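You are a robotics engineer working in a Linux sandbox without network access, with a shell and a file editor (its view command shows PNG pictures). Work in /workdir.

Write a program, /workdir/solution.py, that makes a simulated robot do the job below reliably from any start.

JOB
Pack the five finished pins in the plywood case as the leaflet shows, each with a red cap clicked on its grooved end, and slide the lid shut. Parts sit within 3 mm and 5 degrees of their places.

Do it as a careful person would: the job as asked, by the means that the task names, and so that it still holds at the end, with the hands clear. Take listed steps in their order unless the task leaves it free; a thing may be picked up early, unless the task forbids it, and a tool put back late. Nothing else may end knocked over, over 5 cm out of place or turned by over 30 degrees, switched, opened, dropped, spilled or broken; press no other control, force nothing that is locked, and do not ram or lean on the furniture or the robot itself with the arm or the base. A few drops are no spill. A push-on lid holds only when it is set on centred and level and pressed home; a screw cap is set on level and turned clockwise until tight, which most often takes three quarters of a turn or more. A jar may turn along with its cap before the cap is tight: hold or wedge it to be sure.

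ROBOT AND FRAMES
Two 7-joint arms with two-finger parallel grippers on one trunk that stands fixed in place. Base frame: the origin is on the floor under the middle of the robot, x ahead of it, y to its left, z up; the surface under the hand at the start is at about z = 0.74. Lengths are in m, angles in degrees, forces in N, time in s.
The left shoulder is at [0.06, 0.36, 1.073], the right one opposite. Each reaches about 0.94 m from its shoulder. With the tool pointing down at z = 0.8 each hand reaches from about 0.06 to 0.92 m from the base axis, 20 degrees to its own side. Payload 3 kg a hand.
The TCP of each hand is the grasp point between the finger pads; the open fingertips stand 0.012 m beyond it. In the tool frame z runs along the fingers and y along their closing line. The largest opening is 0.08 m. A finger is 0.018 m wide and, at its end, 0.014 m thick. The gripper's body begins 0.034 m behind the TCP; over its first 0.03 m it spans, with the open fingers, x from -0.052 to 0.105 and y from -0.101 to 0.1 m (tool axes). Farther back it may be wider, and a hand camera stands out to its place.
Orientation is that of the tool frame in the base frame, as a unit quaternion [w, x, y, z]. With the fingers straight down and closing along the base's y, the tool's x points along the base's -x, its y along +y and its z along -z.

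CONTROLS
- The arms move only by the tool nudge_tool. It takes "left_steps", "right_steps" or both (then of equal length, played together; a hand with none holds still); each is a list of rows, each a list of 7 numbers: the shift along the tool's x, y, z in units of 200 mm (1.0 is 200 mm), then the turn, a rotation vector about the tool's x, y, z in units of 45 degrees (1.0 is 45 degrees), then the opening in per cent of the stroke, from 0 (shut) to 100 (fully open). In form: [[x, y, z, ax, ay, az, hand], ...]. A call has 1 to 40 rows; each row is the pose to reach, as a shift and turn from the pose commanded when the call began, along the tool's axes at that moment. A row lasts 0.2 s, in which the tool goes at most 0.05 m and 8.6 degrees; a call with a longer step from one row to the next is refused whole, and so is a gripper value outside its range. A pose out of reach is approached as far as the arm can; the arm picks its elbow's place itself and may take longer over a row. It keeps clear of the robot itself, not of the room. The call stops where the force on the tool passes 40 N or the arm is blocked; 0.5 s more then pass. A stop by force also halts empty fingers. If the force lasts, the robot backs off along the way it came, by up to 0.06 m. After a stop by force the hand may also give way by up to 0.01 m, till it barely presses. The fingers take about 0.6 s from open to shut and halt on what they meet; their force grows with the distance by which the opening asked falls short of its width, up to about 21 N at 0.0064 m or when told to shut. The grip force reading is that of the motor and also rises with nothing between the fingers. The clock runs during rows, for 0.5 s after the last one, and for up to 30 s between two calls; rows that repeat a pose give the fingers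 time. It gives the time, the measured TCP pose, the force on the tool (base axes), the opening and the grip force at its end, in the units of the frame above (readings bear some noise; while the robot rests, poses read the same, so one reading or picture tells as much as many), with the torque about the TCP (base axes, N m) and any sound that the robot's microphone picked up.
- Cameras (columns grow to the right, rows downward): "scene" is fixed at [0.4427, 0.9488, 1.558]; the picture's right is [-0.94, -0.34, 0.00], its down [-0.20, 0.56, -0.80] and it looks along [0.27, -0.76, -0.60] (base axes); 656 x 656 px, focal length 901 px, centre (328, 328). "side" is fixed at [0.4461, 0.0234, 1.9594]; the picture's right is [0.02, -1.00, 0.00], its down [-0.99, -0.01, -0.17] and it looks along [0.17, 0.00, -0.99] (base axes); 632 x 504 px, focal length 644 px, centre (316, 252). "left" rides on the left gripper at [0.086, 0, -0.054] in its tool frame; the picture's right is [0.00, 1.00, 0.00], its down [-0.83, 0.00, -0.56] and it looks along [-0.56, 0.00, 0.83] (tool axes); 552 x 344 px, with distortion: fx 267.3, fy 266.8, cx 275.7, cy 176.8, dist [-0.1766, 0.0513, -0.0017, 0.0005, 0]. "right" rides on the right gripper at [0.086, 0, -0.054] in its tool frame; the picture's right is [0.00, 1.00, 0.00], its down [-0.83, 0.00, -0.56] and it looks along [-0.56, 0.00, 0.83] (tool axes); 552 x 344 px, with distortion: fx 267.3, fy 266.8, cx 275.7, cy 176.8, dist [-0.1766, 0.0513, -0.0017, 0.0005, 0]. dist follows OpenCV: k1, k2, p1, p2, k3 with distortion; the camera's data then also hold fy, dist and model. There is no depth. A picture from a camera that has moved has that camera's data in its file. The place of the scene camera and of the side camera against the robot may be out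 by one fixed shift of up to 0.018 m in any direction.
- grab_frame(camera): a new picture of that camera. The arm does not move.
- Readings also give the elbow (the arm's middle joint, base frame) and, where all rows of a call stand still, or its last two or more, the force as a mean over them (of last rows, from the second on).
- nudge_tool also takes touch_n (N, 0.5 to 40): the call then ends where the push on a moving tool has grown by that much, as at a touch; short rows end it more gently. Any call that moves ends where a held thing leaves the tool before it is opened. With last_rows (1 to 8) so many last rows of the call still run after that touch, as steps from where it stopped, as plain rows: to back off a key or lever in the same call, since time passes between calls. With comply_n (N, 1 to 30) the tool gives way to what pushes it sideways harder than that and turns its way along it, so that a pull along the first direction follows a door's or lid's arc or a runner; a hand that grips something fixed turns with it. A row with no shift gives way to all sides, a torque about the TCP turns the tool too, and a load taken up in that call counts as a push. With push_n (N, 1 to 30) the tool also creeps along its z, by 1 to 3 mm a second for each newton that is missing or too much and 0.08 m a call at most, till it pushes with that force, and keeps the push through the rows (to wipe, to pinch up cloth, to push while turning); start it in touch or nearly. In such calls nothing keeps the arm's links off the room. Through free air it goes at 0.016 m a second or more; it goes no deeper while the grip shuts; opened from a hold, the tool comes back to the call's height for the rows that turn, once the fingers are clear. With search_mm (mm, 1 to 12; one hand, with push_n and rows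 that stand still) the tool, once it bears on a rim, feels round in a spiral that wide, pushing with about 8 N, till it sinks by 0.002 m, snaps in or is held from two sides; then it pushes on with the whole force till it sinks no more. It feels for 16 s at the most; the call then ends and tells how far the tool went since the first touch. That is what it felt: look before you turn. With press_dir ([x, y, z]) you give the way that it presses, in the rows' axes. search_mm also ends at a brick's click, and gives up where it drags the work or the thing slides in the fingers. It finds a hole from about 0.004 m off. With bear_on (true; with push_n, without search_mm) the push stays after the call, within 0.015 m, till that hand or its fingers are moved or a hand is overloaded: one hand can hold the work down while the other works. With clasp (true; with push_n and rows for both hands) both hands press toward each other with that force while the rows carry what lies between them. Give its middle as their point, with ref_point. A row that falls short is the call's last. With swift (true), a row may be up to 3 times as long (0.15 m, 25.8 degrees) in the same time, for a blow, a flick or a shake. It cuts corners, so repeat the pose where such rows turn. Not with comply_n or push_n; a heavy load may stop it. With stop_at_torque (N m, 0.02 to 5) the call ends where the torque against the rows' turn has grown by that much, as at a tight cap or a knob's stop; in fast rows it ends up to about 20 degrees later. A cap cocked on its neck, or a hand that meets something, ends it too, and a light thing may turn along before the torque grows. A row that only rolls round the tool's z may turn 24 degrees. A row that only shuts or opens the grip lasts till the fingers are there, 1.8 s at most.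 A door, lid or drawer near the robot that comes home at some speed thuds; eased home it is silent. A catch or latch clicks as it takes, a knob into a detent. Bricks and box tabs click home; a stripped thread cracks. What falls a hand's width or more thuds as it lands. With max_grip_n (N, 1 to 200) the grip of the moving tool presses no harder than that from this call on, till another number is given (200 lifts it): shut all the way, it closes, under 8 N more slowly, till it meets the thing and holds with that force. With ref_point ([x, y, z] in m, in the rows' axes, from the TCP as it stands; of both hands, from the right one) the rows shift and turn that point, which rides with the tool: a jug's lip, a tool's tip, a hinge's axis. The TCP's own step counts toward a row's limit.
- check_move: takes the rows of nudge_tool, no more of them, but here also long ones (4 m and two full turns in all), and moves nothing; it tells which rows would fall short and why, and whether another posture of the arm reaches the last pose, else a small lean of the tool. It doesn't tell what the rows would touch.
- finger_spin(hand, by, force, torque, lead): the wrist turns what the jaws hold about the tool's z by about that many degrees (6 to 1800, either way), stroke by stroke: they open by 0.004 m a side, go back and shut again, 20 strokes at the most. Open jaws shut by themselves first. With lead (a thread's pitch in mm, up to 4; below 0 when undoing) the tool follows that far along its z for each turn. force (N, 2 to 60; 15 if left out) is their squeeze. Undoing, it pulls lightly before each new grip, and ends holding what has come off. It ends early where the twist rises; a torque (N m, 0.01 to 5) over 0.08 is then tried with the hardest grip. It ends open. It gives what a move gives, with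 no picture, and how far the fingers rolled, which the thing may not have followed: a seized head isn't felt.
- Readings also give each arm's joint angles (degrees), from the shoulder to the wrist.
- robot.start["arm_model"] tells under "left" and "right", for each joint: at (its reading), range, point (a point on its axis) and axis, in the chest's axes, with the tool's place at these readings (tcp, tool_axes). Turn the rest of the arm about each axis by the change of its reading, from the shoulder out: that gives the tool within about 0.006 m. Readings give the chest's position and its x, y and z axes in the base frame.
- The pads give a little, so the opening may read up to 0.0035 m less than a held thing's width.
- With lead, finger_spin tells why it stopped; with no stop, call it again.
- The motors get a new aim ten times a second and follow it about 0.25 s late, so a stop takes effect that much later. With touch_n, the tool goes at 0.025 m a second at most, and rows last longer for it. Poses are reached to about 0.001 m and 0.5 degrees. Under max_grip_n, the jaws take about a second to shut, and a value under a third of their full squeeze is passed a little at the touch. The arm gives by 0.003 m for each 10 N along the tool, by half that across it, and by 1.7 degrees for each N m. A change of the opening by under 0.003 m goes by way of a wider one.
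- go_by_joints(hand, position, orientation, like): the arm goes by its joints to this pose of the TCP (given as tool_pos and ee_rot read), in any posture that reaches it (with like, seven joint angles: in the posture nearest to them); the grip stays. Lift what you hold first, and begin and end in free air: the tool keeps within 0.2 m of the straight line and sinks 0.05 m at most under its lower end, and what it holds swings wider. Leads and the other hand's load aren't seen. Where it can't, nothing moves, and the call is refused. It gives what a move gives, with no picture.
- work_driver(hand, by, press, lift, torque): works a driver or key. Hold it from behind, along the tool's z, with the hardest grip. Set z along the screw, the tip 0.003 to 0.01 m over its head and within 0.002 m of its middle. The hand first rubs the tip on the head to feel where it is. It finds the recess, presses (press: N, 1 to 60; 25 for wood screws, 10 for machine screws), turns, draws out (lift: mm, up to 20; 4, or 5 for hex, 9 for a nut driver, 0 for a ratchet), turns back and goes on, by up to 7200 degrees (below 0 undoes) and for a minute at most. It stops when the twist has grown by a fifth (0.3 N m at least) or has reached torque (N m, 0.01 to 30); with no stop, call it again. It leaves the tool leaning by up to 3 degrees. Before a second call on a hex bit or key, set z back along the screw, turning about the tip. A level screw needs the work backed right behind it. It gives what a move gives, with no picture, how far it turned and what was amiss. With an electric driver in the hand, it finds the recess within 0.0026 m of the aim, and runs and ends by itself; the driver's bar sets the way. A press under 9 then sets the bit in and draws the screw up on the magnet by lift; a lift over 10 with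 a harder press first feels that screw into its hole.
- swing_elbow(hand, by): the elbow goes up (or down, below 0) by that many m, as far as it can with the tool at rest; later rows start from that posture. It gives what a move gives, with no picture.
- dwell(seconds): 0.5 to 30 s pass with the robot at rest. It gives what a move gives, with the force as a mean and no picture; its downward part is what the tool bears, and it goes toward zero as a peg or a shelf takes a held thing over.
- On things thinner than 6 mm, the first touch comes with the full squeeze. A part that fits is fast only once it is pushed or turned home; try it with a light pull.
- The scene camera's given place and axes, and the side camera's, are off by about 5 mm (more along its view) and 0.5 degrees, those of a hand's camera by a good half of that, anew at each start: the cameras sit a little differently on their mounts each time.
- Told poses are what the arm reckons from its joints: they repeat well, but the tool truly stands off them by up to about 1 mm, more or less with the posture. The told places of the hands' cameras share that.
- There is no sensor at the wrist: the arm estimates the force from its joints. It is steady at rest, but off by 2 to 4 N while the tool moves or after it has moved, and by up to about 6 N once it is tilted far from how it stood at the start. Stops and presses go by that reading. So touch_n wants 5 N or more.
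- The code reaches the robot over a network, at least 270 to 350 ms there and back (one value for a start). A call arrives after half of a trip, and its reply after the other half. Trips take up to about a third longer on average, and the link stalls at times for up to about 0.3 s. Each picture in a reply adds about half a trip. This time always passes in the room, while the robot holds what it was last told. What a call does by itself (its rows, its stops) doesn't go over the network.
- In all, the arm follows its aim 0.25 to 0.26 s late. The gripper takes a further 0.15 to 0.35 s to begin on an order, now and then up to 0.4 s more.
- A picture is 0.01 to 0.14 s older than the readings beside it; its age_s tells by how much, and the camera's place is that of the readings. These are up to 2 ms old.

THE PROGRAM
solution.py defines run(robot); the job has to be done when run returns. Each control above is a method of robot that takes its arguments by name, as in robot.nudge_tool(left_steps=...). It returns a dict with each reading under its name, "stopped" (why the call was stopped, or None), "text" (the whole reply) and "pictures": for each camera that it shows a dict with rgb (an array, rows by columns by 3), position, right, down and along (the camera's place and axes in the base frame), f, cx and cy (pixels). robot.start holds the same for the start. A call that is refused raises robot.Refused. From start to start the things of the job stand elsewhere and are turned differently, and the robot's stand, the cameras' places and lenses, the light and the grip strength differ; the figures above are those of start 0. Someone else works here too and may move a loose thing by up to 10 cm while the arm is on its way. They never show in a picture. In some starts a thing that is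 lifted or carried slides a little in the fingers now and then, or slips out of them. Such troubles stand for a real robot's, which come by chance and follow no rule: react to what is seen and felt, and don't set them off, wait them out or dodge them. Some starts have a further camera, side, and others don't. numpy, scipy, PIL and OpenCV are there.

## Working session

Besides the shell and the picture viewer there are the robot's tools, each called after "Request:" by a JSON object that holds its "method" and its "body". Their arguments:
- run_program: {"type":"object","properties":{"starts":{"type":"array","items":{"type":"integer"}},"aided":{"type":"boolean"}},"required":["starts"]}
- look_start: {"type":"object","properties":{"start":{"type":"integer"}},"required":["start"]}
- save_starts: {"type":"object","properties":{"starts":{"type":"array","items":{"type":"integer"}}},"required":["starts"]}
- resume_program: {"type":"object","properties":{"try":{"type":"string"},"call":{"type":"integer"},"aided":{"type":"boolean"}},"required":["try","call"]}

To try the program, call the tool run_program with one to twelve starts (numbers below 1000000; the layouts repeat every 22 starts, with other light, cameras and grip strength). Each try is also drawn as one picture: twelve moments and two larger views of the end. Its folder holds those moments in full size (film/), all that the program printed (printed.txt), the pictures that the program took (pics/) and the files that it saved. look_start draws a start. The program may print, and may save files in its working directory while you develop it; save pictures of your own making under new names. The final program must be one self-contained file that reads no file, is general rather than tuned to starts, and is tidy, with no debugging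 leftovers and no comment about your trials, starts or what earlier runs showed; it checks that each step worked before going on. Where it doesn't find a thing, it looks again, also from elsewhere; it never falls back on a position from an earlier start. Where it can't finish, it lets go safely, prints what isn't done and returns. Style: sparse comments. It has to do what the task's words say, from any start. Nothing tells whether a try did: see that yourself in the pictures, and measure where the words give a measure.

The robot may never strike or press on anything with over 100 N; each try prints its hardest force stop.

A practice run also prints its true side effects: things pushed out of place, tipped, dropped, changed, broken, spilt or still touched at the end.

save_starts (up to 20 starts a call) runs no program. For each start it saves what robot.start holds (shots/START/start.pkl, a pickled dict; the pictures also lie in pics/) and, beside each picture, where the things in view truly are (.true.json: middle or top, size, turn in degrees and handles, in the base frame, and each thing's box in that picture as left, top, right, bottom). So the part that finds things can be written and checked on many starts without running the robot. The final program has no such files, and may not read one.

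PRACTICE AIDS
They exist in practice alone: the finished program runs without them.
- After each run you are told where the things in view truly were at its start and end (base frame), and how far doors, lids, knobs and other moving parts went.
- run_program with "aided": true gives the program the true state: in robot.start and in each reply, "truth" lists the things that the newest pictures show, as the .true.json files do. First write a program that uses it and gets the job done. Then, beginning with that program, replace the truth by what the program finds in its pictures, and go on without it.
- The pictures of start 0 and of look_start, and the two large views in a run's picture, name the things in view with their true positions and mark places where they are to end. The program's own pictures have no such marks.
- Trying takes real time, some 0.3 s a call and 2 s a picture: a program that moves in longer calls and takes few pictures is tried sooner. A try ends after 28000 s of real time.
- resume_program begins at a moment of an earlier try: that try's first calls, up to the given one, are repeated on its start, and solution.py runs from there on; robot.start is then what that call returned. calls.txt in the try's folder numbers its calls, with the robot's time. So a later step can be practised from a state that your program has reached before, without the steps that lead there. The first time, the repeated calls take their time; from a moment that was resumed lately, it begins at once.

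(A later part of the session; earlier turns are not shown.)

```bash
cd /workdir && cat src/a_geometry.py src/b_shapes.py
```

```text
"""Pack five capped pins into the plywood case as the leaflet shows and slide the lid shut.

Lengths are in mm and angles in degrees. Poses are 4 x 4 matrices in the base frame. A part's
own frame has its origin in the middle of its foot, x away from the robot, y left and z up.
"""
from collections import namedtuple
from copy import copy
from dataclasses import dataclass
from itertools import product

import cv2
import numpy as np
from scipy.spatial import ConvexHull
from scipy.spatial.transform import Rotation

TABLE = 740.0
ORIGIN, DOWN = np.eye(4), np.diag([-1.0, 1.0, -1.0, 1.0])


# ---------------------------------------------------------------- geometry

def shift(x=0.0, y=0.0, z=0.0):
    pose = np.eye(4)
    pose[:3, 3] = x, y, z
    return pose


def twist(step):
    """A shift and a rotation vector as a pose, or rows of them as a stack of poses."""
    step = np.asarray(step, float)
    pose = np.tile(np.eye(4), step.shape[:-1] + (1, 1))
    pose[..., :3, 3], pose[..., :3, :3] = step[..., :3], Rotation.from_rotvec(np.radians(step[..., 3:])).as_matrix()
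    return pose


def untwist(pose):
    return np.r_[pose[:3, 3], np.degrees(Rotation.from_matrix(pose[:3, :3]).as_rotvec())]


def turn(x=0.0, y=0.0, z=0.0):
    return twist((0, 0, 0, x, y, z))


def inv(pose):
    return np.linalg.inv(pose)


def apply(pose, points):
    origin = pose[:3, 3] if pose.ndim == 2 else pose[:, None, :3, 3]
    return np.asarray(points, float) @ np.swapaxes(pose[..., :3, :3], -1, -2) + origin


def on_table(x, y, yaw=0.0):
    return shift(x, y, TABLE) @ turn(z=yaw)


def at(position, pose):
    """The pose's orientation at another position."""
    return shift(*position - pose[:3, 3]) @ pose


def moved(pose, step, about):
    """The pose after a step that is given in a frame of its own."""
    return pose @ about @ twist(step) @ inv(about)


def raised(pose, height):
    return shift(z=height) @ pose


def pitched(azimuth, pitch):
    """The tool, camera on top, swung up from pointing down toward the azimuth."""
    return turn(z=azimuth) @ turn(y=-pitch) @ turn(z=180) @ DOWN


def spanning(start, end):
    """The frame midway between two points, with y along them and z upward."""
    y, pose = unit(end - start), shift(*(start + end) / 2)
    x = unit(np.cross(y, [0, 0, 1]))
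    pose[:3, :3] = np.c_[x, y, np.cross(x, y)]
    return pose


def bearing(vector):
    return float(np.degrees(np.arctan2(vector[1], vector[0])))


def heading(pose):
    return bearing(pose[:, 0])


def apart(a, b):
    return float(np.linalg.norm(a[:2, 3] - b[:2, 3]))


def gaps(a, b):
    """The distance and the angle between two poses."""
    return np.linalg.norm(untwist(inv(a) @ b).reshape(2, 3), axis=1)


def blend(a, b, part):
    return a @ twist(untwist(inv(a) @ b) * part)


def slid(a, b, part):
    """That part of the way from a to b, along a straight line."""
    return at(a[:3, 3] + part * (b - a)[:3, 3], blend(a, b, part))


def unit(vectors):
    return vectors / (np.linalg.norm(vectors, axis=-1, keepdims=True) + 1e-12)


def grid(*axes):
    return np.stack(np.meshgrid(*axes, indexing='ij'), -1).astype(float)


def corners(x, y, z):
    return np.array(list(product(x, y, z)), float)


def pierced(points, eye, planes):
    """Which points a convex solid hides from the eye."""
    depth = points @ planes[:, :3].T + planes[:, 3] + 0.1
    rate = (eye - points) @ planes[:, :3].T
    cross = -depth / np.where(np.abs(rate) < 1e-9, 1e-9, rate)
    enter = np.where(rate < 0, cross, 0).max(1).clip(0)
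    leave = np.where(rate >= 0, cross, 1).min(1).clip(None, 1)
    return leave > enter


# ---------------------------------------------------------------- the parts

class Shape:
    """Straight edges, turned outlines (radius, height) about z, and the convex solids behind them."""

    def __init__(self, size, solids, lines=(), turned=(), spacing=2.0, plain=0.07):
        self.size, self.turned, self.plain = np.array(size, float), turned, plain
        self.planes = [np.unique(ConvexHull(s).equations.round(6), axis=0) for s in solids]
        self.spacing, self.cloud = spacing, np.unique(np.concatenate([self.skin(s) for s in solids]), axis=0)
        self.edges = [self.along(a, b) for line in lines for a, b in zip(line, line[1:])]
        self.middle = shift(z=size[2] / 2)

    def along(self, a, b):
        a, b = np.array(a, float), np.array(b, float)
        count = max(1, int(np.linalg.norm(b - a) / self.spacing))
        points = a + (np.arange(1, count + 1) / (count + 1))[:, None] * (b - a)
        return points, np.tile(unit(b - a), (count, 1))

    def rims(self, profile, eye):
        angle = np.radians(np.arange(0, 360, 9))
        out = np.stack([np.cos(angle), np.sin(angle), 0 * angle], 1)
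        facing, distance = np.arctan2(eye[1], eye[0]), np.hypot(eye[0], eye[1])
        for (r0, z0), (r1, z1), (r2, z2) in zip(profile, profile[1:], profile[2:]):
            ring = r1 * out + [0, 0, z1]
            below = ((eye - ring) * ((z1 - z0) * out + [0, 0, r0 - r1])).sum(1) > 0
            above = ((eye - ring) * ((z2 - z1) * out + [0, 0, r1 - r2])).sum(1) > 0
            yield ring[below != above], np.cross([0, 0, 1], out)[below != above]
            if r1 == r2 < distance:
                for side in facing + np.array([-1, 1]) * np.arccos(r1 / distance):
                    x, y = r1 * np.cos(side), r1 * np.sin(side)
                    yield self.along((x, y, z1), (x, y, z2))

    def hides(self, points, eye):
        return np.any([pierced(points, eye, planes) for planes in self.planes], axis=0)

    def outline(self, eye):
        """Points on the edges that the eye sees, their directions and the edge each is on."""
        edges = self.edges + [rim for profile in self.turned for rim in self.rims(profile, eye)]
        points, directions = (np.concatenate(part) for part in zip(*edges))
        edge = np.concatenate([np.full(len(e[0]), k) for k, e in enumerate(edges)])
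        seen = ~self.hides(points, eye)
        return points[seen], directions[seen], edge[seen]

    def wire(self, count=72):
        """Some edge points and their directions: of all edges, or of a turned shape as seen along x."""
        edges = self.outline(np.array([200, 0, self.size[2] / 2]))[:2] if self.turned else map(np.concatenate, zip(*self.edges))
        return [part[np.linspace(0, len(part) - 1, count).astype(int)] for part in edges]

    def skin(self, solid):
        """Points on a solid's top, or all over it if the shape is slim enough to fall over."""
        spans = [np.linspace(a, b, int((b - a) / 10.5) + 2) for a, b in zip(np.min(solid, 0), np.max(solid, 0))]
        return grid(*spans[:2], spans[2] if self.size[0] < 20 else spans[2][-1:]).reshape(-1, 3)


def loop(x, y, z):
    return [(x[0], y[0], z), (x[1], y[0], z), (x[1], y[1], z), (x[0], y[1], z), (x[0], y[0], z)]


def posts(x, y, z):
    return [[(a, b, z[0]), (a, b, z[1])] for a in x for b in y]


def drum(radius, z):
    return [(radius * np.cos(a), radius * np.sin(a), h) for a in np.arange(12) * np.pi / 6 for h in z]


FLOOR, LEDGE, RIM = 6.0, 46.2, 58.0
INNER_X, INNER_Y, SLOT_X, PITCH = 79.25, 85.25, 38.0, 32.0
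PIN_LEVEL, PIN_FOOT, PIN_LENGTH, CAPPED_LENGTH, HOLE_PITCH = 26.5, 8.0, 150.0, 153.0, 45.0
HANDLE_X, PLATE, HANDLE_TOP = -71.5, 4.0, 24.0


def case_shape():
    x, y = INNER_X, INNER_Y
    solids = [corners((-88, 88), (-95, 95), (0, FLOOR)), corners((-88, -x), (-95, 95), (0, LEDGE)),
              corners((x, 88), (-95, 95), (0, RIM))]
    lines = [loop((-x, x), (-y, y), FLOOR)]
    for s in (-1, 1):
        solids += [corners((-88, 88), (s * y, s * 95), (0, LEDGE)), corners((-76, 88), (s * y, s * 95), (52.2, RIM)),
                   corners((-76, 88), (s * 90.5, s * 95), (0, RIM))]
        solids += [corners((c - 12.4, c + 12.4), (s * 78.7, s * y), (0, 44)) for c in (-SLOT_X, SLOT_X)]
        lines += [[(x, 0, RIM), (x, s * y, RIM), (-76, s * y, RIM), (-76, s * 95, RIM), (88, s * 95, RIM), (88, 0, RIM)],
                  [(-x, 0, LEDGE), (-x, s * y, LEDGE), (x, s * y, LEDGE)],
                  [(-88, 0, LEDGE), (-88, s * 95, LEDGE), (-88, s * 95, 0)], [(88, s * 95, 0), (88, s * 95, RIM)]]
    return Shape((176, 190, RIM), solids, lines, spacing=2.5)


def comb_shape(teeth, back, **options):
    """A comb with the tips of its teeth and its back at those heights."""
    root, ends = teeth + 8 * np.sign(back - teeth), [(84.5, back), (-84.5, back)]
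    edge = [(-84.5, teeth), *[(y + 8 * k, teeth if k else root) for y in PITCH * np.arange(-2, 3) for k in (-1, 0, 1)],
            (84.5, teeth)]
    solids = [[(x, y, z) for x in (-6, 6) for y, h in pair for z in (back, h)] for pair in zip(edge, edge[1:])]
    lines = [[(x, y, z) for y, z in edge + ends + edge[:1]] for x in (-6, 6)]
    lines += [[(-6, y, z), (6, y, z)] for y, z in edge + ends]
    solids.append(corners((-6, 6), (-84.5, 84.5), (back, root)))
    return Shape((12, 169, max(teeth, back)), solids, lines, spacing=1.5, **options)


def block_shape():
    x, y = (-35, 35), (-115, 115)
    lines = [loop(x, y, 32)] + posts(x, y, (0, 32)) + [[(x[0], end, 0), (x[1], end, 0)] for end in y]
    return Shape((70, 230, 32), [corners(x, y, (0, 32))], lines, spacing=2.5)


def lid_shape():
    x, y = (HANDLE_X - 8, HANDLE_X + 8), (-27.5, 27.5)
    plate = [(-83.5, -89.5), (77.5, -89.5), (83.5, -86.5), (83.5, 86.5), (77.5, 89.5), (-83.5, 89.5), (-83.5, -89.5)]
    solids = [[(*p, z) for p in plate for z in (0, PLATE)], corners(x, y, (0, HANDLE_TOP))]
    lines = [[(*p, PLATE) for p in plate], loop(x, y, HANDLE_TOP)] + posts(x, y, (PLATE, HANDLE_TOP))
    return Shape((167, 179, PLATE), solids, lines)


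def cap_profile(z):
    return [(0, z), (8.5, z), (8.5, z + 16.5), (7.0, z + 18), (0, z + 18)]


PIN_PROFILE = [(0, 0), (5, 0), (6, 1), (6, PIN_LENGTH - 1), (5, PIN_LENGTH), (0, PIN_LENGTH)]
SHAPES = {
    'case': case_shape(),
    'beech comb': comb_shape(20, 0),
    'black comb': comb_shape(0, 17, plain=0.045),
    'block': block_shape(),
    'lid': lid_shape(),
    'cap': Shape((17, 17, 18), [drum(7.0, (0.5, 17.5))], turned=[cap_profile(0)], spacing=1.0),
    'pin': Shape((12, 12, PIN_LENGTH), [drum(5.0, (1, 149))], turned=[PIN_PROFILE]),
    'capped pin': Shape((17, 17, CAPPED_LENGTH), [drum(5.0, (1, 149)), drum(8.3, (135.2, 151))],
                        turned=[PIN_PROFILE, cap_profile(CAPPED_LENGTH - 18)], spacing=1.5),
}
FINGER_CORNERS = np.r_[corners((-11, 11), (-0.5, 17), (-7, 14)), corners((-13, 13), (8, 29), (-45, -18))]
FINGER = Shape((0, 0, 0), [FINGER_CORNERS])
```

```bash
cd /workdir && cat src/c_vision.py
```

```text
# ---------------------------------------------------------------- vision

@dataclass(eq=False)
class Thing:
    kind: str
    pose: np.ndarray
    score: float = 0.0

    @property
    def shape(self):
        return SHAPES[self.kind]

    def cloud(self):
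        return apply(self.pose, self.shape.cloud)

    def middle(self):
        return self.pose @ self.shape.middle

    def stands(self):
        return self.pose[2, 2] > 0.995 and abs(self.pose[2, 3] - TABLE) < 0.1


class Shot:
    """A hand camera's picture, with the place it was taken from."""

    def __init__(self, picture, tool, opening, mount):
        self.lens, self.tool = picture, tool
        self.fingers = [tool @ turn(z=side) @ shift(y=opening / 2) for side in (0, 180)]
        self.told = self.told_pose(picture)
        self.pose = self.told @ mount
        rgb = np.asarray(picture['rgb'], np.float32)
        self.linear = cv2.GaussianBlur((rgb / 255) ** 2.2, (0, 0), 0.5)
        self.log = np.log(cv2.GaussianBlur(rgb, (0, 0), 0.8) + 12)
        du, dv = (cv2.Sobel(self.log, cv2.CV_32F, k, 1 - k, scale=1 / 8) for k in (1, 0))
        self.tensor = np.stack([(du * du).sum(2), (du * dv).sum(2), (dv * dv).sum(2)], -1)

    @staticmethod
    def told_pose(picture):
        pose = shift(*1000 * np.array(picture['position']))
        axes = np.array([picture['right'], picture['down'], picture['along']]).T
        pose[:3, :3] = Rotation.from_matrix(axes).as_matrix()
        return pose

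    def pixels(self, local):
        lens = self.lens
        k1, k2, p1, p2, k3 = lens.get('dist', (0,) * 5)
        depth = np.maximum(local[..., 2], 1.0)
        x, y = np.clip(local[..., 0] / depth, -3, 3), np.clip(local[..., 1] / depth, -3, 3)
        r = x * x + y * y
        gain = 1 + r * (k1 + r * (k2 + r * k3))
        u = x * gain + 2 * p1 * x * y + p2 * (r + 2 * x * x)
        v = y * gain + 2 * p2 * x * y + p1 * (r + 2 * y * y)
        return np.stack([lens['f'] * u + lens['cx'], lens.get('fy', lens['f']) * v + lens['cy']], -1)

    def project(self, points):
        return self.pixels(apply(inv(self.pose), points))

    def sees(self, points, others=()):
        """Which points are in the picture and not behind the fingers or the other things."""
        pixel = self.project(points)
        seen = np.all((pixel > 3) & (pixel < np.array(self.log.shape[1::-1]) - 4), axis=-1)
        for shape, pose in [(FINGER, f) for f in self.fingers] + [(t.shape, t.pose) for t in others]:
            seen &= ~shape.hides(apply(inv(pose), points), apply(inv(pose), self.pose[:3, 3]))
        return seen

    def cover_fingers(self, image, value):
        for finger in self.fingers:
            cv2.fillConvexPoly(image, cv2.convexHull(self.project(apply(finger, FINGER_CORNERS)).astype(np.int32)), value)
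        return image

    def outline(self, shape, pose, others):
        """Visible edge points: place on the shape, pixel, normal, edge number, pixels per camera mm."""
        points, directions, edge = shape.outline(apply(inv(pose), self.pose[:3, 3]))
        seen = self.sees(apply(pose, points), others)
        to_camera = inv(self.pose) @ pose
        local = apply(to_camera, points[seen])
        pixel = self.pixels(local)
        slope = np.stack([(self.pixels(local + 0.01 * e) - pixel) / 0.01 for e in np.eye(3)], -1)
        tangent = unit(np.einsum('nij,nj->ni', slope, directions[seen] @ to_camera[:3, :3].T))
        return points[seen], pixel, tangent[:, ::-1] * [-1, 1], edge[seen], slope

    def crispness(self, pixel, normal, plain):
        """From 0 to 1: how plainly an edge with that normal passes through each pixel."""
        uu, uv, vv = np.moveaxis(sample(self.tensor, pixel), -1, 0)
        across = uu * normal[..., 0] ** 2 + 2 * uv * normal[..., 0] * normal[..., 1] + vv * normal[..., 1] ** 2
        lead = np.sqrt(across.clip(0)) - np.sqrt((uu + vv - across).clip(0))
        return np.tanh(lead.clip(0) / plain)

    def nearest_edges(self, pixel, normal, reach):
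        """How far along each normal the picture has an edge, and how much to trust it."""
        steps = np.arange(-reach - 1, reach + 1.01, 0.5)
        line = pixel[:, None] + steps[:, None] * normal[:, None]
        side = 1.2 * normal[:, None, ::-1] * [-1, 1]
        values = sum(sample(self.linear, line + k * side, cv2.INTER_CUBIC) for k in (-1, 0, 1)) / 3
        change = np.linalg.norm(values[:, 2:] - values[:, :-2], axis=2)
        contrast = change / (np.linalg.norm(values[:, 1:-1], axis=2) + 0.02)
        peak = (change[:, 1:-1] >= change[:, :-2]) & (change[:, 1:-1] > change[:, 2:])
        merit = peak * np.tanh(contrast[:, 1:-1] / 0.3) * np.exp(-(steps[2:-2] / reach) ** 2)
        rows, best = np.arange(len(pixel)), merit.argmax(1) + 1
        a, b, c = (change[rows, best + k] for k in (-1, 0, 1))
        offset = steps[best + 1] + 0.25 * ((a - c) / np.minimum(a - 2 * b + c, -1e-9)).clip(-1, 1)
        return offset, (merit.max(1) > 0) * ((contrast[rows, best] - 0.03) / 0.15).clip(0, 1)


def sample(image, pixel, mode=cv2.INTER_LINEAR, outside=0.0):
    pixel = np.asarray(pixel, np.float32)
    if not pixel.size:
        return np.zeros(pixel.shape[:-1] + image.shape[2:], np.float32)
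    sheet = pixel if pixel.ndim == 3 else pixel[None]
    return cv2.remap(image, sheet, None, mode, borderValue=outside).reshape(pixel.shape[:-1] + image.shape[2:])


def motion(points, slope, to_camera):
    """Pixels per mm and per degree of the shape's six motions, for each point."""
    linear = slope @ to_camera[:3, :3]
    return np.concatenate([linear, np.radians(np.cross(points[:, None], linear))], 2)


def support(shots, shape, pose, others=()):
    """From 0 to 1: how much of a shape's outline the pictures show."""
    values = np.concatenate([shot.crispness(*shot.outline(shape, pose, others)[1:3], shape.plain) for shot in shots])
    return float(values.mean()) if len(values) >= 12 else 0.0


def align(shots, shape, pose, spans, about, others):
    """The best pose on a lattice that spans so far along each of the shape's motions."""
    views = []
    for shot in shots:
        points, pixel, normal, _, slope = shot.outline(shape, pose, others)
        if len(points) >= 12:
            pick = np.linspace(0, len(points) - 1, min(len(points), 160 // len(shots))).astype(int)
            rate = motion(apply(inv(about), points[pick]), slope[pick], inv(shot.pose) @ pose @ about)
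            views.append((shot, pixel[pick], normal[pick], rate))
    if not views:
        return pose
    speed = np.percentile(np.linalg.norm(np.concatenate([view[3] for view in views]), axis=1), 85, axis=0)
    halves = np.array(spans) * speed / 1.5
    while np.prod(2 * np.ceil(halves) + 1) > 9000:
        halves *= 0.9
    steps = grid(*[np.linspace(-s, s, 2 * int(n) + 1) for s, n in zip(spans, np.ceil(halves))]).reshape(-1, 6)
    merit = np.mean([shot.crispness(pixel + (steps @ rate.reshape(-1, 6).T).reshape(len(steps), -1, 2), normal, shape.plain).mean(1)
                     for shot, pixel, normal, rate in views], axis=0)
    merit -= 0.02 * ((steps / (np.array(spans) + 1e-9)) ** 2).sum(1)
    return moved(pose, steps[merit.argmax()], about)


def edge_equations(shot, shape, pose, reach, about, others):
    """Rates for the shape's and the camera's motions, the offsets to explain, and their weights."""
    points, pixel, normal, edge, slope = shot.outline(shape, pose, others)
    offset, trust = shot.nearest_edges(pixel, normal, reach)
    if reach < 3.5:
        gap = pixel[:, None] - pixel
        crowded = (np.abs(gap).max(2) < 3) & (edge[:, None] != edge) & (np.abs(normal @ normal.T) > 0.8)
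        trust = trust * np.where(crowded.any(1), 0.1, 1)
    to_camera = inv(shot.pose) @ pose
    own = motion(apply(inv(about), points), slope, to_camera @ about)
    camera = -motion(apply(to_camera, points), slope, np.eye(4))
    return np.einsum('ni,nij->nj', normal, np.concatenate([own, camera], 2)), offset, trust


def robust_step(rates, offset, trust, give, strayed, scale):
    step, stiffness = np.zeros(len(give)), 1 / (np.array(give) + 1e-4) ** 2
    for _ in range(8):
        weight = 0.5 * trust / (1 + ((offset - rates @ step) / scale) ** 2) ** 2
        step = np.linalg.solve(rates.T @ (rates * weight[:, None]) + np.diag(stiffness),
                               rates.T @ (weight * offset) - stiffness * strayed)
        scale = max(0.8 * scale, 0.4)
    return step


def fit(shots, kind, guess, give, spans=None, about=ORIGIN, others=()):
    """Lay a part's edges on the pictures'. give: how far each motion, in the frame about, may be off the guess."""
    shape = SHAPES[kind]
    pose = guess if spans is None else align(shots, shape, guess, spans, about, others)
    for reach in (4, 3, 2, 2):
        rates, offset, trust = map(np.concatenate, zip(*[edge_equations(s, shape, pose, reach, about, others) for s in shots]))
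        strayed = untwist(inv(guess @ about) @ pose @ about)
        pose = moved(pose, robust_step(rates[:, :6], offset, trust, give, strayed, reach / 2), about)
    return Thing(kind, pose, support(shots, shape, pose, others))


def refit(shot, thing, slack, others):
    """A thing that may have slid or turned a little on what it lies on."""
    lengthwise = {'beech comb': 1, 'black comb': 1, 'capped pin': 2}.get(thing.kind)
    slides = [np.eye(3)[lengthwise] * by for by in (0, -10, 10, -20, 20)] if lengthwise else [np.zeros(3)]
    about, turns = inv(thing.pose) @ shift(*thing.middle()[:3, 3]), thing.kind != 'cap' or not thing.stands()
    seen = [fit([shot], thing.kind, thing.pose @ shift(*slide), (6, 6, 0, 0, 0, 4 * turns),
                (slack, slack, 0, 0, 0, turns * slack / 2), about, others) for slide in slides]
    return max(seen, key=lambda found: found.score)


# Where to begin looking for a held part: slid along the pads, sunk, and swung about the closing line.
SLIPS = {'capped pin': (range(-24, 25, 6), [0], (0, -8, 8)), 'cap': ([0], (0, 4, 8), [0]), 'black comb': ([0], [0], (0, -6, 6)),
         'beech comb': ((-12, -6, 0, 6, 12), (0, 5), (0, -8, 8)), 'lid': ((-12, -6, 0, 6, 12), (0, 5), (0, -8, 8))}


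def fit_held(shot, kind, grip):
    """A held part, and how far it has slid, sunk and swung in the fingers."""
    about, tries = inv(grip) @ shift(z=4), []
    give = (1.5, 0.6, 1.5, 1, 1, 0.5) if kind == 'cap' else (3, 0.6, 1.5, 1, 4, 0.5)
    for x, z, swing in product(*SLIPS[kind]):
        guess = moved(shot.tool @ grip, (x, 0, z, 0, swing, 0), about)
        seen = fit([shot], kind, guess, give, (give[0], 0.6, 2.5, 0, give[4], 0), about)
        tries.append((seen, np.abs(untwist(inv(shot.tool @ grip @ about) @ seen.pose @ about)[::2])))
    return max(tries, key=lambda pair: pair[0].score - pair[1] @ [1 / 600, 1 / 150, 1 / 400])


def calibrate(shots, pose, others=()):
    """The camera's error on its mount, from several pictures of the case at rest."""
    shape, count, mount, level = SHAPES['case'], len(shots), np.eye(4), pose
    poses = [fit([s], 'case', pose, (20, 20, 10, 0.5, 0.5, 10), (12, 12, 9, 0, 0, 0), others=others).pose for s in shots]
    give = np.r_[50, 50, 0.3, 0, 0, 20, 3, 3, 6, 0.4, 0.4, 0.4, np.tile([0.25, 0.25, 0.25, 0.03, 0.03, 0.03], count)]
    for reach in (4, 3, 3, 2, 2):
        blocks = []
        for k, shot in enumerate(shots):
            rates, offset, trust = edge_equations(shot, shape, poses[k], reach, ORIGIN, others)
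            offset = offset + rates[:, :6] @ untwist(inv(pose) @ poses[k])
            blocks.append((np.c_[rates, np.kron(np.eye(count)[k], rates[:, :6])], offset, trust))
        rates, offset, trust = (np.concatenate(part) for part in zip(*blocks))
        start = np.r_[np.zeros(12), np.concatenate([untwist(inv(pose) @ p) for p in poses])]
        strayed = np.r_[untwist(inv(level) @ pose), untwist(mount), np.zeros(6 * count)]
        step = start + robust_step(rates, offset - rates @ start, trust, give, strayed + start, reach / 2)
        pose, mount = pose @ twist(step[:6]), mount @ twist(step[6:12])
        poses = [pose @ twist(own) for own in step[12:].reshape(count, 6)]
        for shot in shots:
            shot.pose = shot.told @ mount
    scatter = max(apart(pose, p) for p in poses)
    return mount, Thing('case', pose, min(support([s], shape, pose, others) for s in shots)), scatter
```

```bash
cd /workdir && cat src/d_search.py src/d_stray.py
```

```text
# ---------------------------------------------------------------- finding things that stand on the table

def table_colour(shot):
    points = grid(np.arange(550, 980, 10), np.arange(-450, 450, 10), [TABLE]).reshape(-1, 3)
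    colours = sample(shot.log, shot.project(points[shot.sees(points)]))
    redness = colours[:, 0] - colours[:, 1]
    return np.median(colours[redness <= np.percentile(redness, 60)], axis=0)


def ramp(values, low, high):
    return ((values - low) / (high - low)).clip(0, 1)


def tinted(shot, table, tint):
    """From 0 to 1: how far each pixel has that tint against the table's colour; 0.5 behind the fingers."""
    r, g, b = np.moveaxis(shot.log - table, -1, 0)
    red = ramp(r - g, 0.55, 0.75)
    image = {'red': red, 'wood': ramp(r - b, 0.25, 0.42) * (1 - red),
             'black': ramp(b - g + (r - g) / 2, 0.07, 0.17) * ramp(-g, -0.35, -0.1) * (1 - red)}[tint]
    return shot.cover_fingers(np.ascontiguousarray(image, np.float32), 0.5)


def rectangles(shot, image, size, middle, radius, yaws):
    """Poses at which a box of that size on the table would show as a patch of the image, best first."""
    n = int((radius + np.hypot(size[0], size[1]) / 2 + 12) / 2)
    axis = 2.0 * np.arange(-n, n + 1)
    levels = [sample(image, shot.project(grid(middle[0] + axis, middle[1] + axis, [TABLE + z])[:, :, 0]), outside=0.5)
              for z in (0, size[2])]
    found = []
    for yaw in yaws:
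        c, s = np.cos(np.radians(yaw)), np.sin(np.radians(yaw))
        warp = np.array([[c, s, n * (1 - c - s)], [-s, c, n * (1 - c + s)]])
        turned = [cv2.warpAffine(level, warp, level.shape, flags=cv2.WARP_INVERSE_MAP | 1) for level in levels]
        sides = []
        for k in (0, 1):
            window = (3, 2 * int(0.22 * size[1 - k]) + 1)[::2 * k - 1]
            strip = np.minimum(*[cv2.blur(level, window) for level in turned])
            inner, outer = round(size[k] / 4 - 2), round(size[k] / 4 + 2.5)
            sides += [np.roll(strip, way * inner, k) - np.roll(strip, way * outer, k) for way in (-1, 1)]
        merit = 0.7 * np.mean(sides, 0) + 0.3 * np.min(sides, 0)
        for i, j in np.argwhere((merit > 0.27) & (merit >= cv2.dilate(merit, np.ones((7, 7))))):
            x, y = c * axis[i] - s * axis[j], s * axis[i] + c * axis[j]
            if np.hypot(x, y) < radius:
                found.append((merit[i, j], middle[0] + x, middle[1] + y, yaw))
    poses = []
    for _, x, y, yaw in sorted(found, reverse=True):
        if not any(covers(pose, size, (x, y, TABLE), 6) for pose in poses):
            poses.append(on_table(x, y, yaw))
    return poses


def covers(pose, size, points, margin):
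    """Whether any of the points lies over a footprint grown by the margin."""
    return bool((np.abs(apply(inv(pose), points)[..., :2]) < np.array(size[:2]) / 2 + margin).all(-1).any())


Search = namedtuple('Search', 'tint size yaws least')
SEARCHES = {
    'case': Search('wood', (176, 190, 50), range(-56, 57, 4), 0.6),
    'lid': Search('wood', (167, 179, 4), range(-60, 61, 4), 0.65),
    'block': Search('wood', (70, 230, 32), range(-60, 61, 4), 0.6),
    'beech comb': Search('wood', (12, 169, 15), range(-90, 90, 3), 0.55),
    'black comb': Search('black', (12, 169, 17), range(-90, 90, 3), 0.58),
    'cap': Search('red', (15, 15, 18), (0,), 0.75),
    'capped pin': Search('red', None, None, 0.55),
}
ON_TABLE = (6, 6, 0, 0, 0, 4)


def find(shot, table, kind, middle, radius, others=()):
    """The things of a kind that stand on the table within the radius, best first."""
    search, found = SEARCHES[kind], []
    spans = (3, 3, 0, 0, 0, 0) if kind == 'cap' else (4, 5, 0, 0, 0, 2)
    give = ON_TABLE if kind != 'cap' else (6, 6, 0, 0, 0, 0)
    for guess in rectangles(shot, tinted(shot, table, search.tint), search.size, middle, radius, search.yaws)[:9]:
        place = guess[:3, 3]
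        if not (500 < place[0] < 1000) or any(covers(t.pose, t.shape.size, place, 3) for t in [*others, *found]):
            continue
        if shot.sees(apply(guess, SHAPES[kind].cloud), others).mean() < 0.6:
            continue
        thing = fit([shot], kind, guess, give, spans, others=others)
        if thing.score > search.least:
            found.append(thing)
    return sorted(found, key=lambda thing: -thing.score)


# ---------------------------------------------------------------- finding things that have fallen

# Frames on each part's long edges, the rolls about them to try, and points that have the part's tint.
Stray = namedtuple('Stray', 'edges rolls probes')
STRAYS = {
    'cap': Stray((), (), [(0, 0, 9)]),
    'capped pin': Stray([shift(6, 0, 76) @ turn(x=way) for way in (90, -90)], range(0, 360, 30), [(0, 0, 140), (0, 0, 148)]),
    'lid': Stray([turn(z=side) @ shift(89.5 if side % 180 else 83.5, 0, PLATE) @ turn(z=way)
                  for side in (0, 90, 180, 270) for way in (0, 180)], range(-30, 31, 2), corners((-60, 60), (-60, 60), [PLATE])),
    **{kind: Stray([shift(x, 0, z) for x in (-6, 6) for z in (0, SHAPES[kind].size[2])], range(0, 360, 15),
                   corners([0], (-76, -48, -16, 16, 48, 76), [9])) for kind in ('beech comb', 'black comb')},
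}


class Clues:
    """What a picture shows near a place, apart from the things that are known."""

    def __init__(self, shot, table, kind, place, known):
        self.eye, self.shape, self.probes = shot.pose[:3, 3], SHAPES[kind], STRAYS[kind].probes
        free = np.ones(shot.log.shape[:2], np.float32)
        for thing in known:
            _, pixel, normal, _, _ = shot.outline(thing.shape, thing.pose, ())
            strokes = pixel[:, None] + [[-3], [3]] * (normal[:, ::-1] * [-1, 1])[:, None]
            cv2.polylines(free, strokes.round().astype(np.int32), False, 0, 3)
            if thing.shape.size[0] < 20 and len(pixel):
                cv2.fillConvexPoly(free, cv2.convexHull(pixel.round().astype(np.int32)), 0)
        shot.cover_fingers(free, 0)
        self.shot = copy(shot)
        self.shot.tensor = cv2.GaussianBlur(shot.tensor * free[..., None], (0, 0), 0.7)
        self.tint = tinted(shot, table, SEARCHES[kind].tint)
        self.plane = grid(*[place[k] + np.arange(-220, 221) for k in (0, 1)], [place[2]])[:, :, 0]
        self.log, self.free, self.blobs = (sample(image, shot.project(self.plane)) for image in (shot.log, free, free * self.tint))

    def lifted(self, points, heights):
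        """Where the rays through points pass the heights."""
        return self.eye + (points - self.eye) * ((heights - self.eye[2]) / (points[..., 2] - self.eye[2]))[..., None]

    def long_edges(self):
        edges = cv2.Canny((60 * (self.log - 2)).clip(0, 255).astype(np.uint8), 10, 24) * (self.free > 0.99)
        lines = cv2.HoughLinesP(edges, 1, np.pi / 360, 30, minLineLength=50, maxLineGap=18)
        ends = [self.plane[[a, b], [c, d]] for c, a, d, b in (() if lines is None else lines[:, 0])]
        return sorted(ends, key=lambda pair: -np.linalg.norm(pair[1] - pair[0]))[:30]

    def spots(self):
        _, _, stats, centres = cv2.connectedComponentsWithStats((self.blobs > 0.7).astype(np.uint8))
        return [self.plane[round(row), round(column)] for (column, row), area in zip(centres, stats[:, 4]) if 60 < area < 1500]

    def shows(self, points, ahead):
        """How plainly edges run from the points toward those ahead, as a mean along each row."""
        pixel = self.shot.project(points)
        normal = unit(self.shot.project(ahead) - pixel)[..., ::-1] * [-1, 1]
        return self.shot.crispness(pixel, normal, self.shape.plain).mean(-1)

    def rate(self, poses):
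        tint = sample(self.tint, self.shot.project(apply(poses, self.probes))).mean(-1)
        if self.shape.turned:
            x, y, _ = apply(inv(poses), [self.eye])[:, 0].T
            poses = poses @ twist(np.degrees(np.arctan2(y, x))[:, None] * np.eye(6)[5])
        points, directions = self.shape.wire()
        return self.shows(apply(poses, points), apply(poses, points + 0.1 * directions)) * (0.3 + 0.7 * tint)


def edges_in_space(clues, heights):
    """The ends of long edges that several pictures agree on, best first."""
    pairs, parts, found = grid(heights, heights).reshape(-1, 2), np.linspace(0, 1, 14)[:, None], []
    for clue in clues:
        for ends in clue.long_edges():
            lines = clue.lifted(ends, pairs)
            points = lines[:, :1] + parts * (lines[:, 1:] - lines[:, :1])
            merit = sum(other.shows(points[:, :-1], points[:, 1:]) for other in clues if other is not clue)
            merit *= np.linalg.norm(ends[1] - ends[0]).clip(0, 150) ** 0.5
            for _ in range(2):
                best = merit.argmax()
                found.append((merit[best], lines[best]))
                merit = merit * (np.abs(pairs - pairs[best]).max(1) > 9)
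    return [line for _, line in sorted(found, key=lambda pair: -pair[0])[:20]]


def likely_poses(clues, kind, place):
    """Stacks of poses, each of which would account for one edge or one spot of colour."""
    heights, stray = place[2] + np.arange(-30, 55, 2.5), STRAYS[kind]
    if kind == 'cap':
        lying = np.array([ORIGIN] + [turn(z=yaw) @ turn(y=90) for yaw in range(0, 180, 15)]) @ shift(z=-9)
        for clue in clues:
            for spot in clue.spots():
                yield np.concatenate([shift(*centre) @ lying for centre in clue.lifted(spot, heights)])
        return
    for start, end in edges_in_space(clues, heights):
        slack = max(0, 85 - np.linalg.norm(end - start) / 2) + 10
        steps = grid([0], np.arange(-slack, slack, 4), [0], [0], stray.rolls, [0]).reshape(-1, 6)
        yield np.concatenate([spanning(start, end) @ twist(steps) @ inv(edge) for edge in stray.edges])


def hollowness(shots, pose, others):
    """How much darker a cap's upper end is in its middle than at its rim, in the picture that faces it most."""
    top = pose @ shift(z=18)
    facing = [apply(inv(top), shot.pose[:3, 3]) for shot in shots]
    shot, eye = max(zip(shots, facing), key=lambda pair: unit(pair[1])[2] * pair[0].sees(top[None, :3, 3], others)[0])
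    rim, middle = (sample(shot.log, shot.project(apply(top, drum(radius, [0]))))[:, 0].mean() for radius in (7, 2.5))
    return (rim - middle - 0.15) * max(0.0, unit(eye)[2])


def squared(kind, pose):
    """The pose that looks the same and that plans expect; exactly on the table if the part stands there."""
    if SHAPES[kind].turned:
        pose = pose @ turn(z=bearing(pose[2]) if abs(pose[2, 2]) < 0.9 else -heading(pose))
    elif kind != 'lid' and pose[1, 1] < 0:
        pose = pose @ turn(z=180)
    level = pose[2, 2] > (0.9 if kind == 'cap' else 0.99) and abs(pose[2, 3] - TABLE) < 3
    return on_table(*pose[:2, 3], heading(pose)) if level else pose


def find_stray(shots, table, kind, place, known):
    """A part that lies anyhow near a place, from several pictures; None if it is not there."""
    clues, shape, guesses = [Clues(shot, table, kind, place, known) for shot in shots], SHAPES[kind], []
    for poses in likely_poses(clues, kind, place):
        poses = poses[apply(poses, shape.wire()[0])[..., 2].min(1) > TABLE - 6]
        if len(poses):
            merit = np.mean([clue.rate(poses) for clue in clues], axis=0)
            guesses += [(merit[k], poses[k]) for k in np.argsort(-merit)[:3]]
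    found = []
    for _, guess in sorted(guesses, key=lambda pair: -pair[0])[:14]:
        swing = 20 if kind == 'cap' else 4
        thing = fit(shots, kind, guess, (4, 4, 4, swing, 12, 0 if shape.turned else 4), (2, 2, 2, 0, 0, 0), shape.middle, known)
        novel = np.mean([clue.rate(thing.pose[None])[0] for clue in clues])
        if thing.score > SEARCHES[kind].least and novel > 0.2 and thing.cloud()[:, 2].min() > TABLE - 4:
            found.append((thing.score + novel, thing))
    if not found:
        return None
    thing = max(found, key=lambda pair: pair[0])[1]
    if kind == 'cap':
        flipped = moved(thing.pose, (0, 0, 0, 180, 0, 0), shape.middle)
        thing.pose = min((thing.pose, flipped), key=lambda pose: hollowness(shots, pose, known))
    return Thing(kind, squared(kind, thing.pose), thing.score)
```

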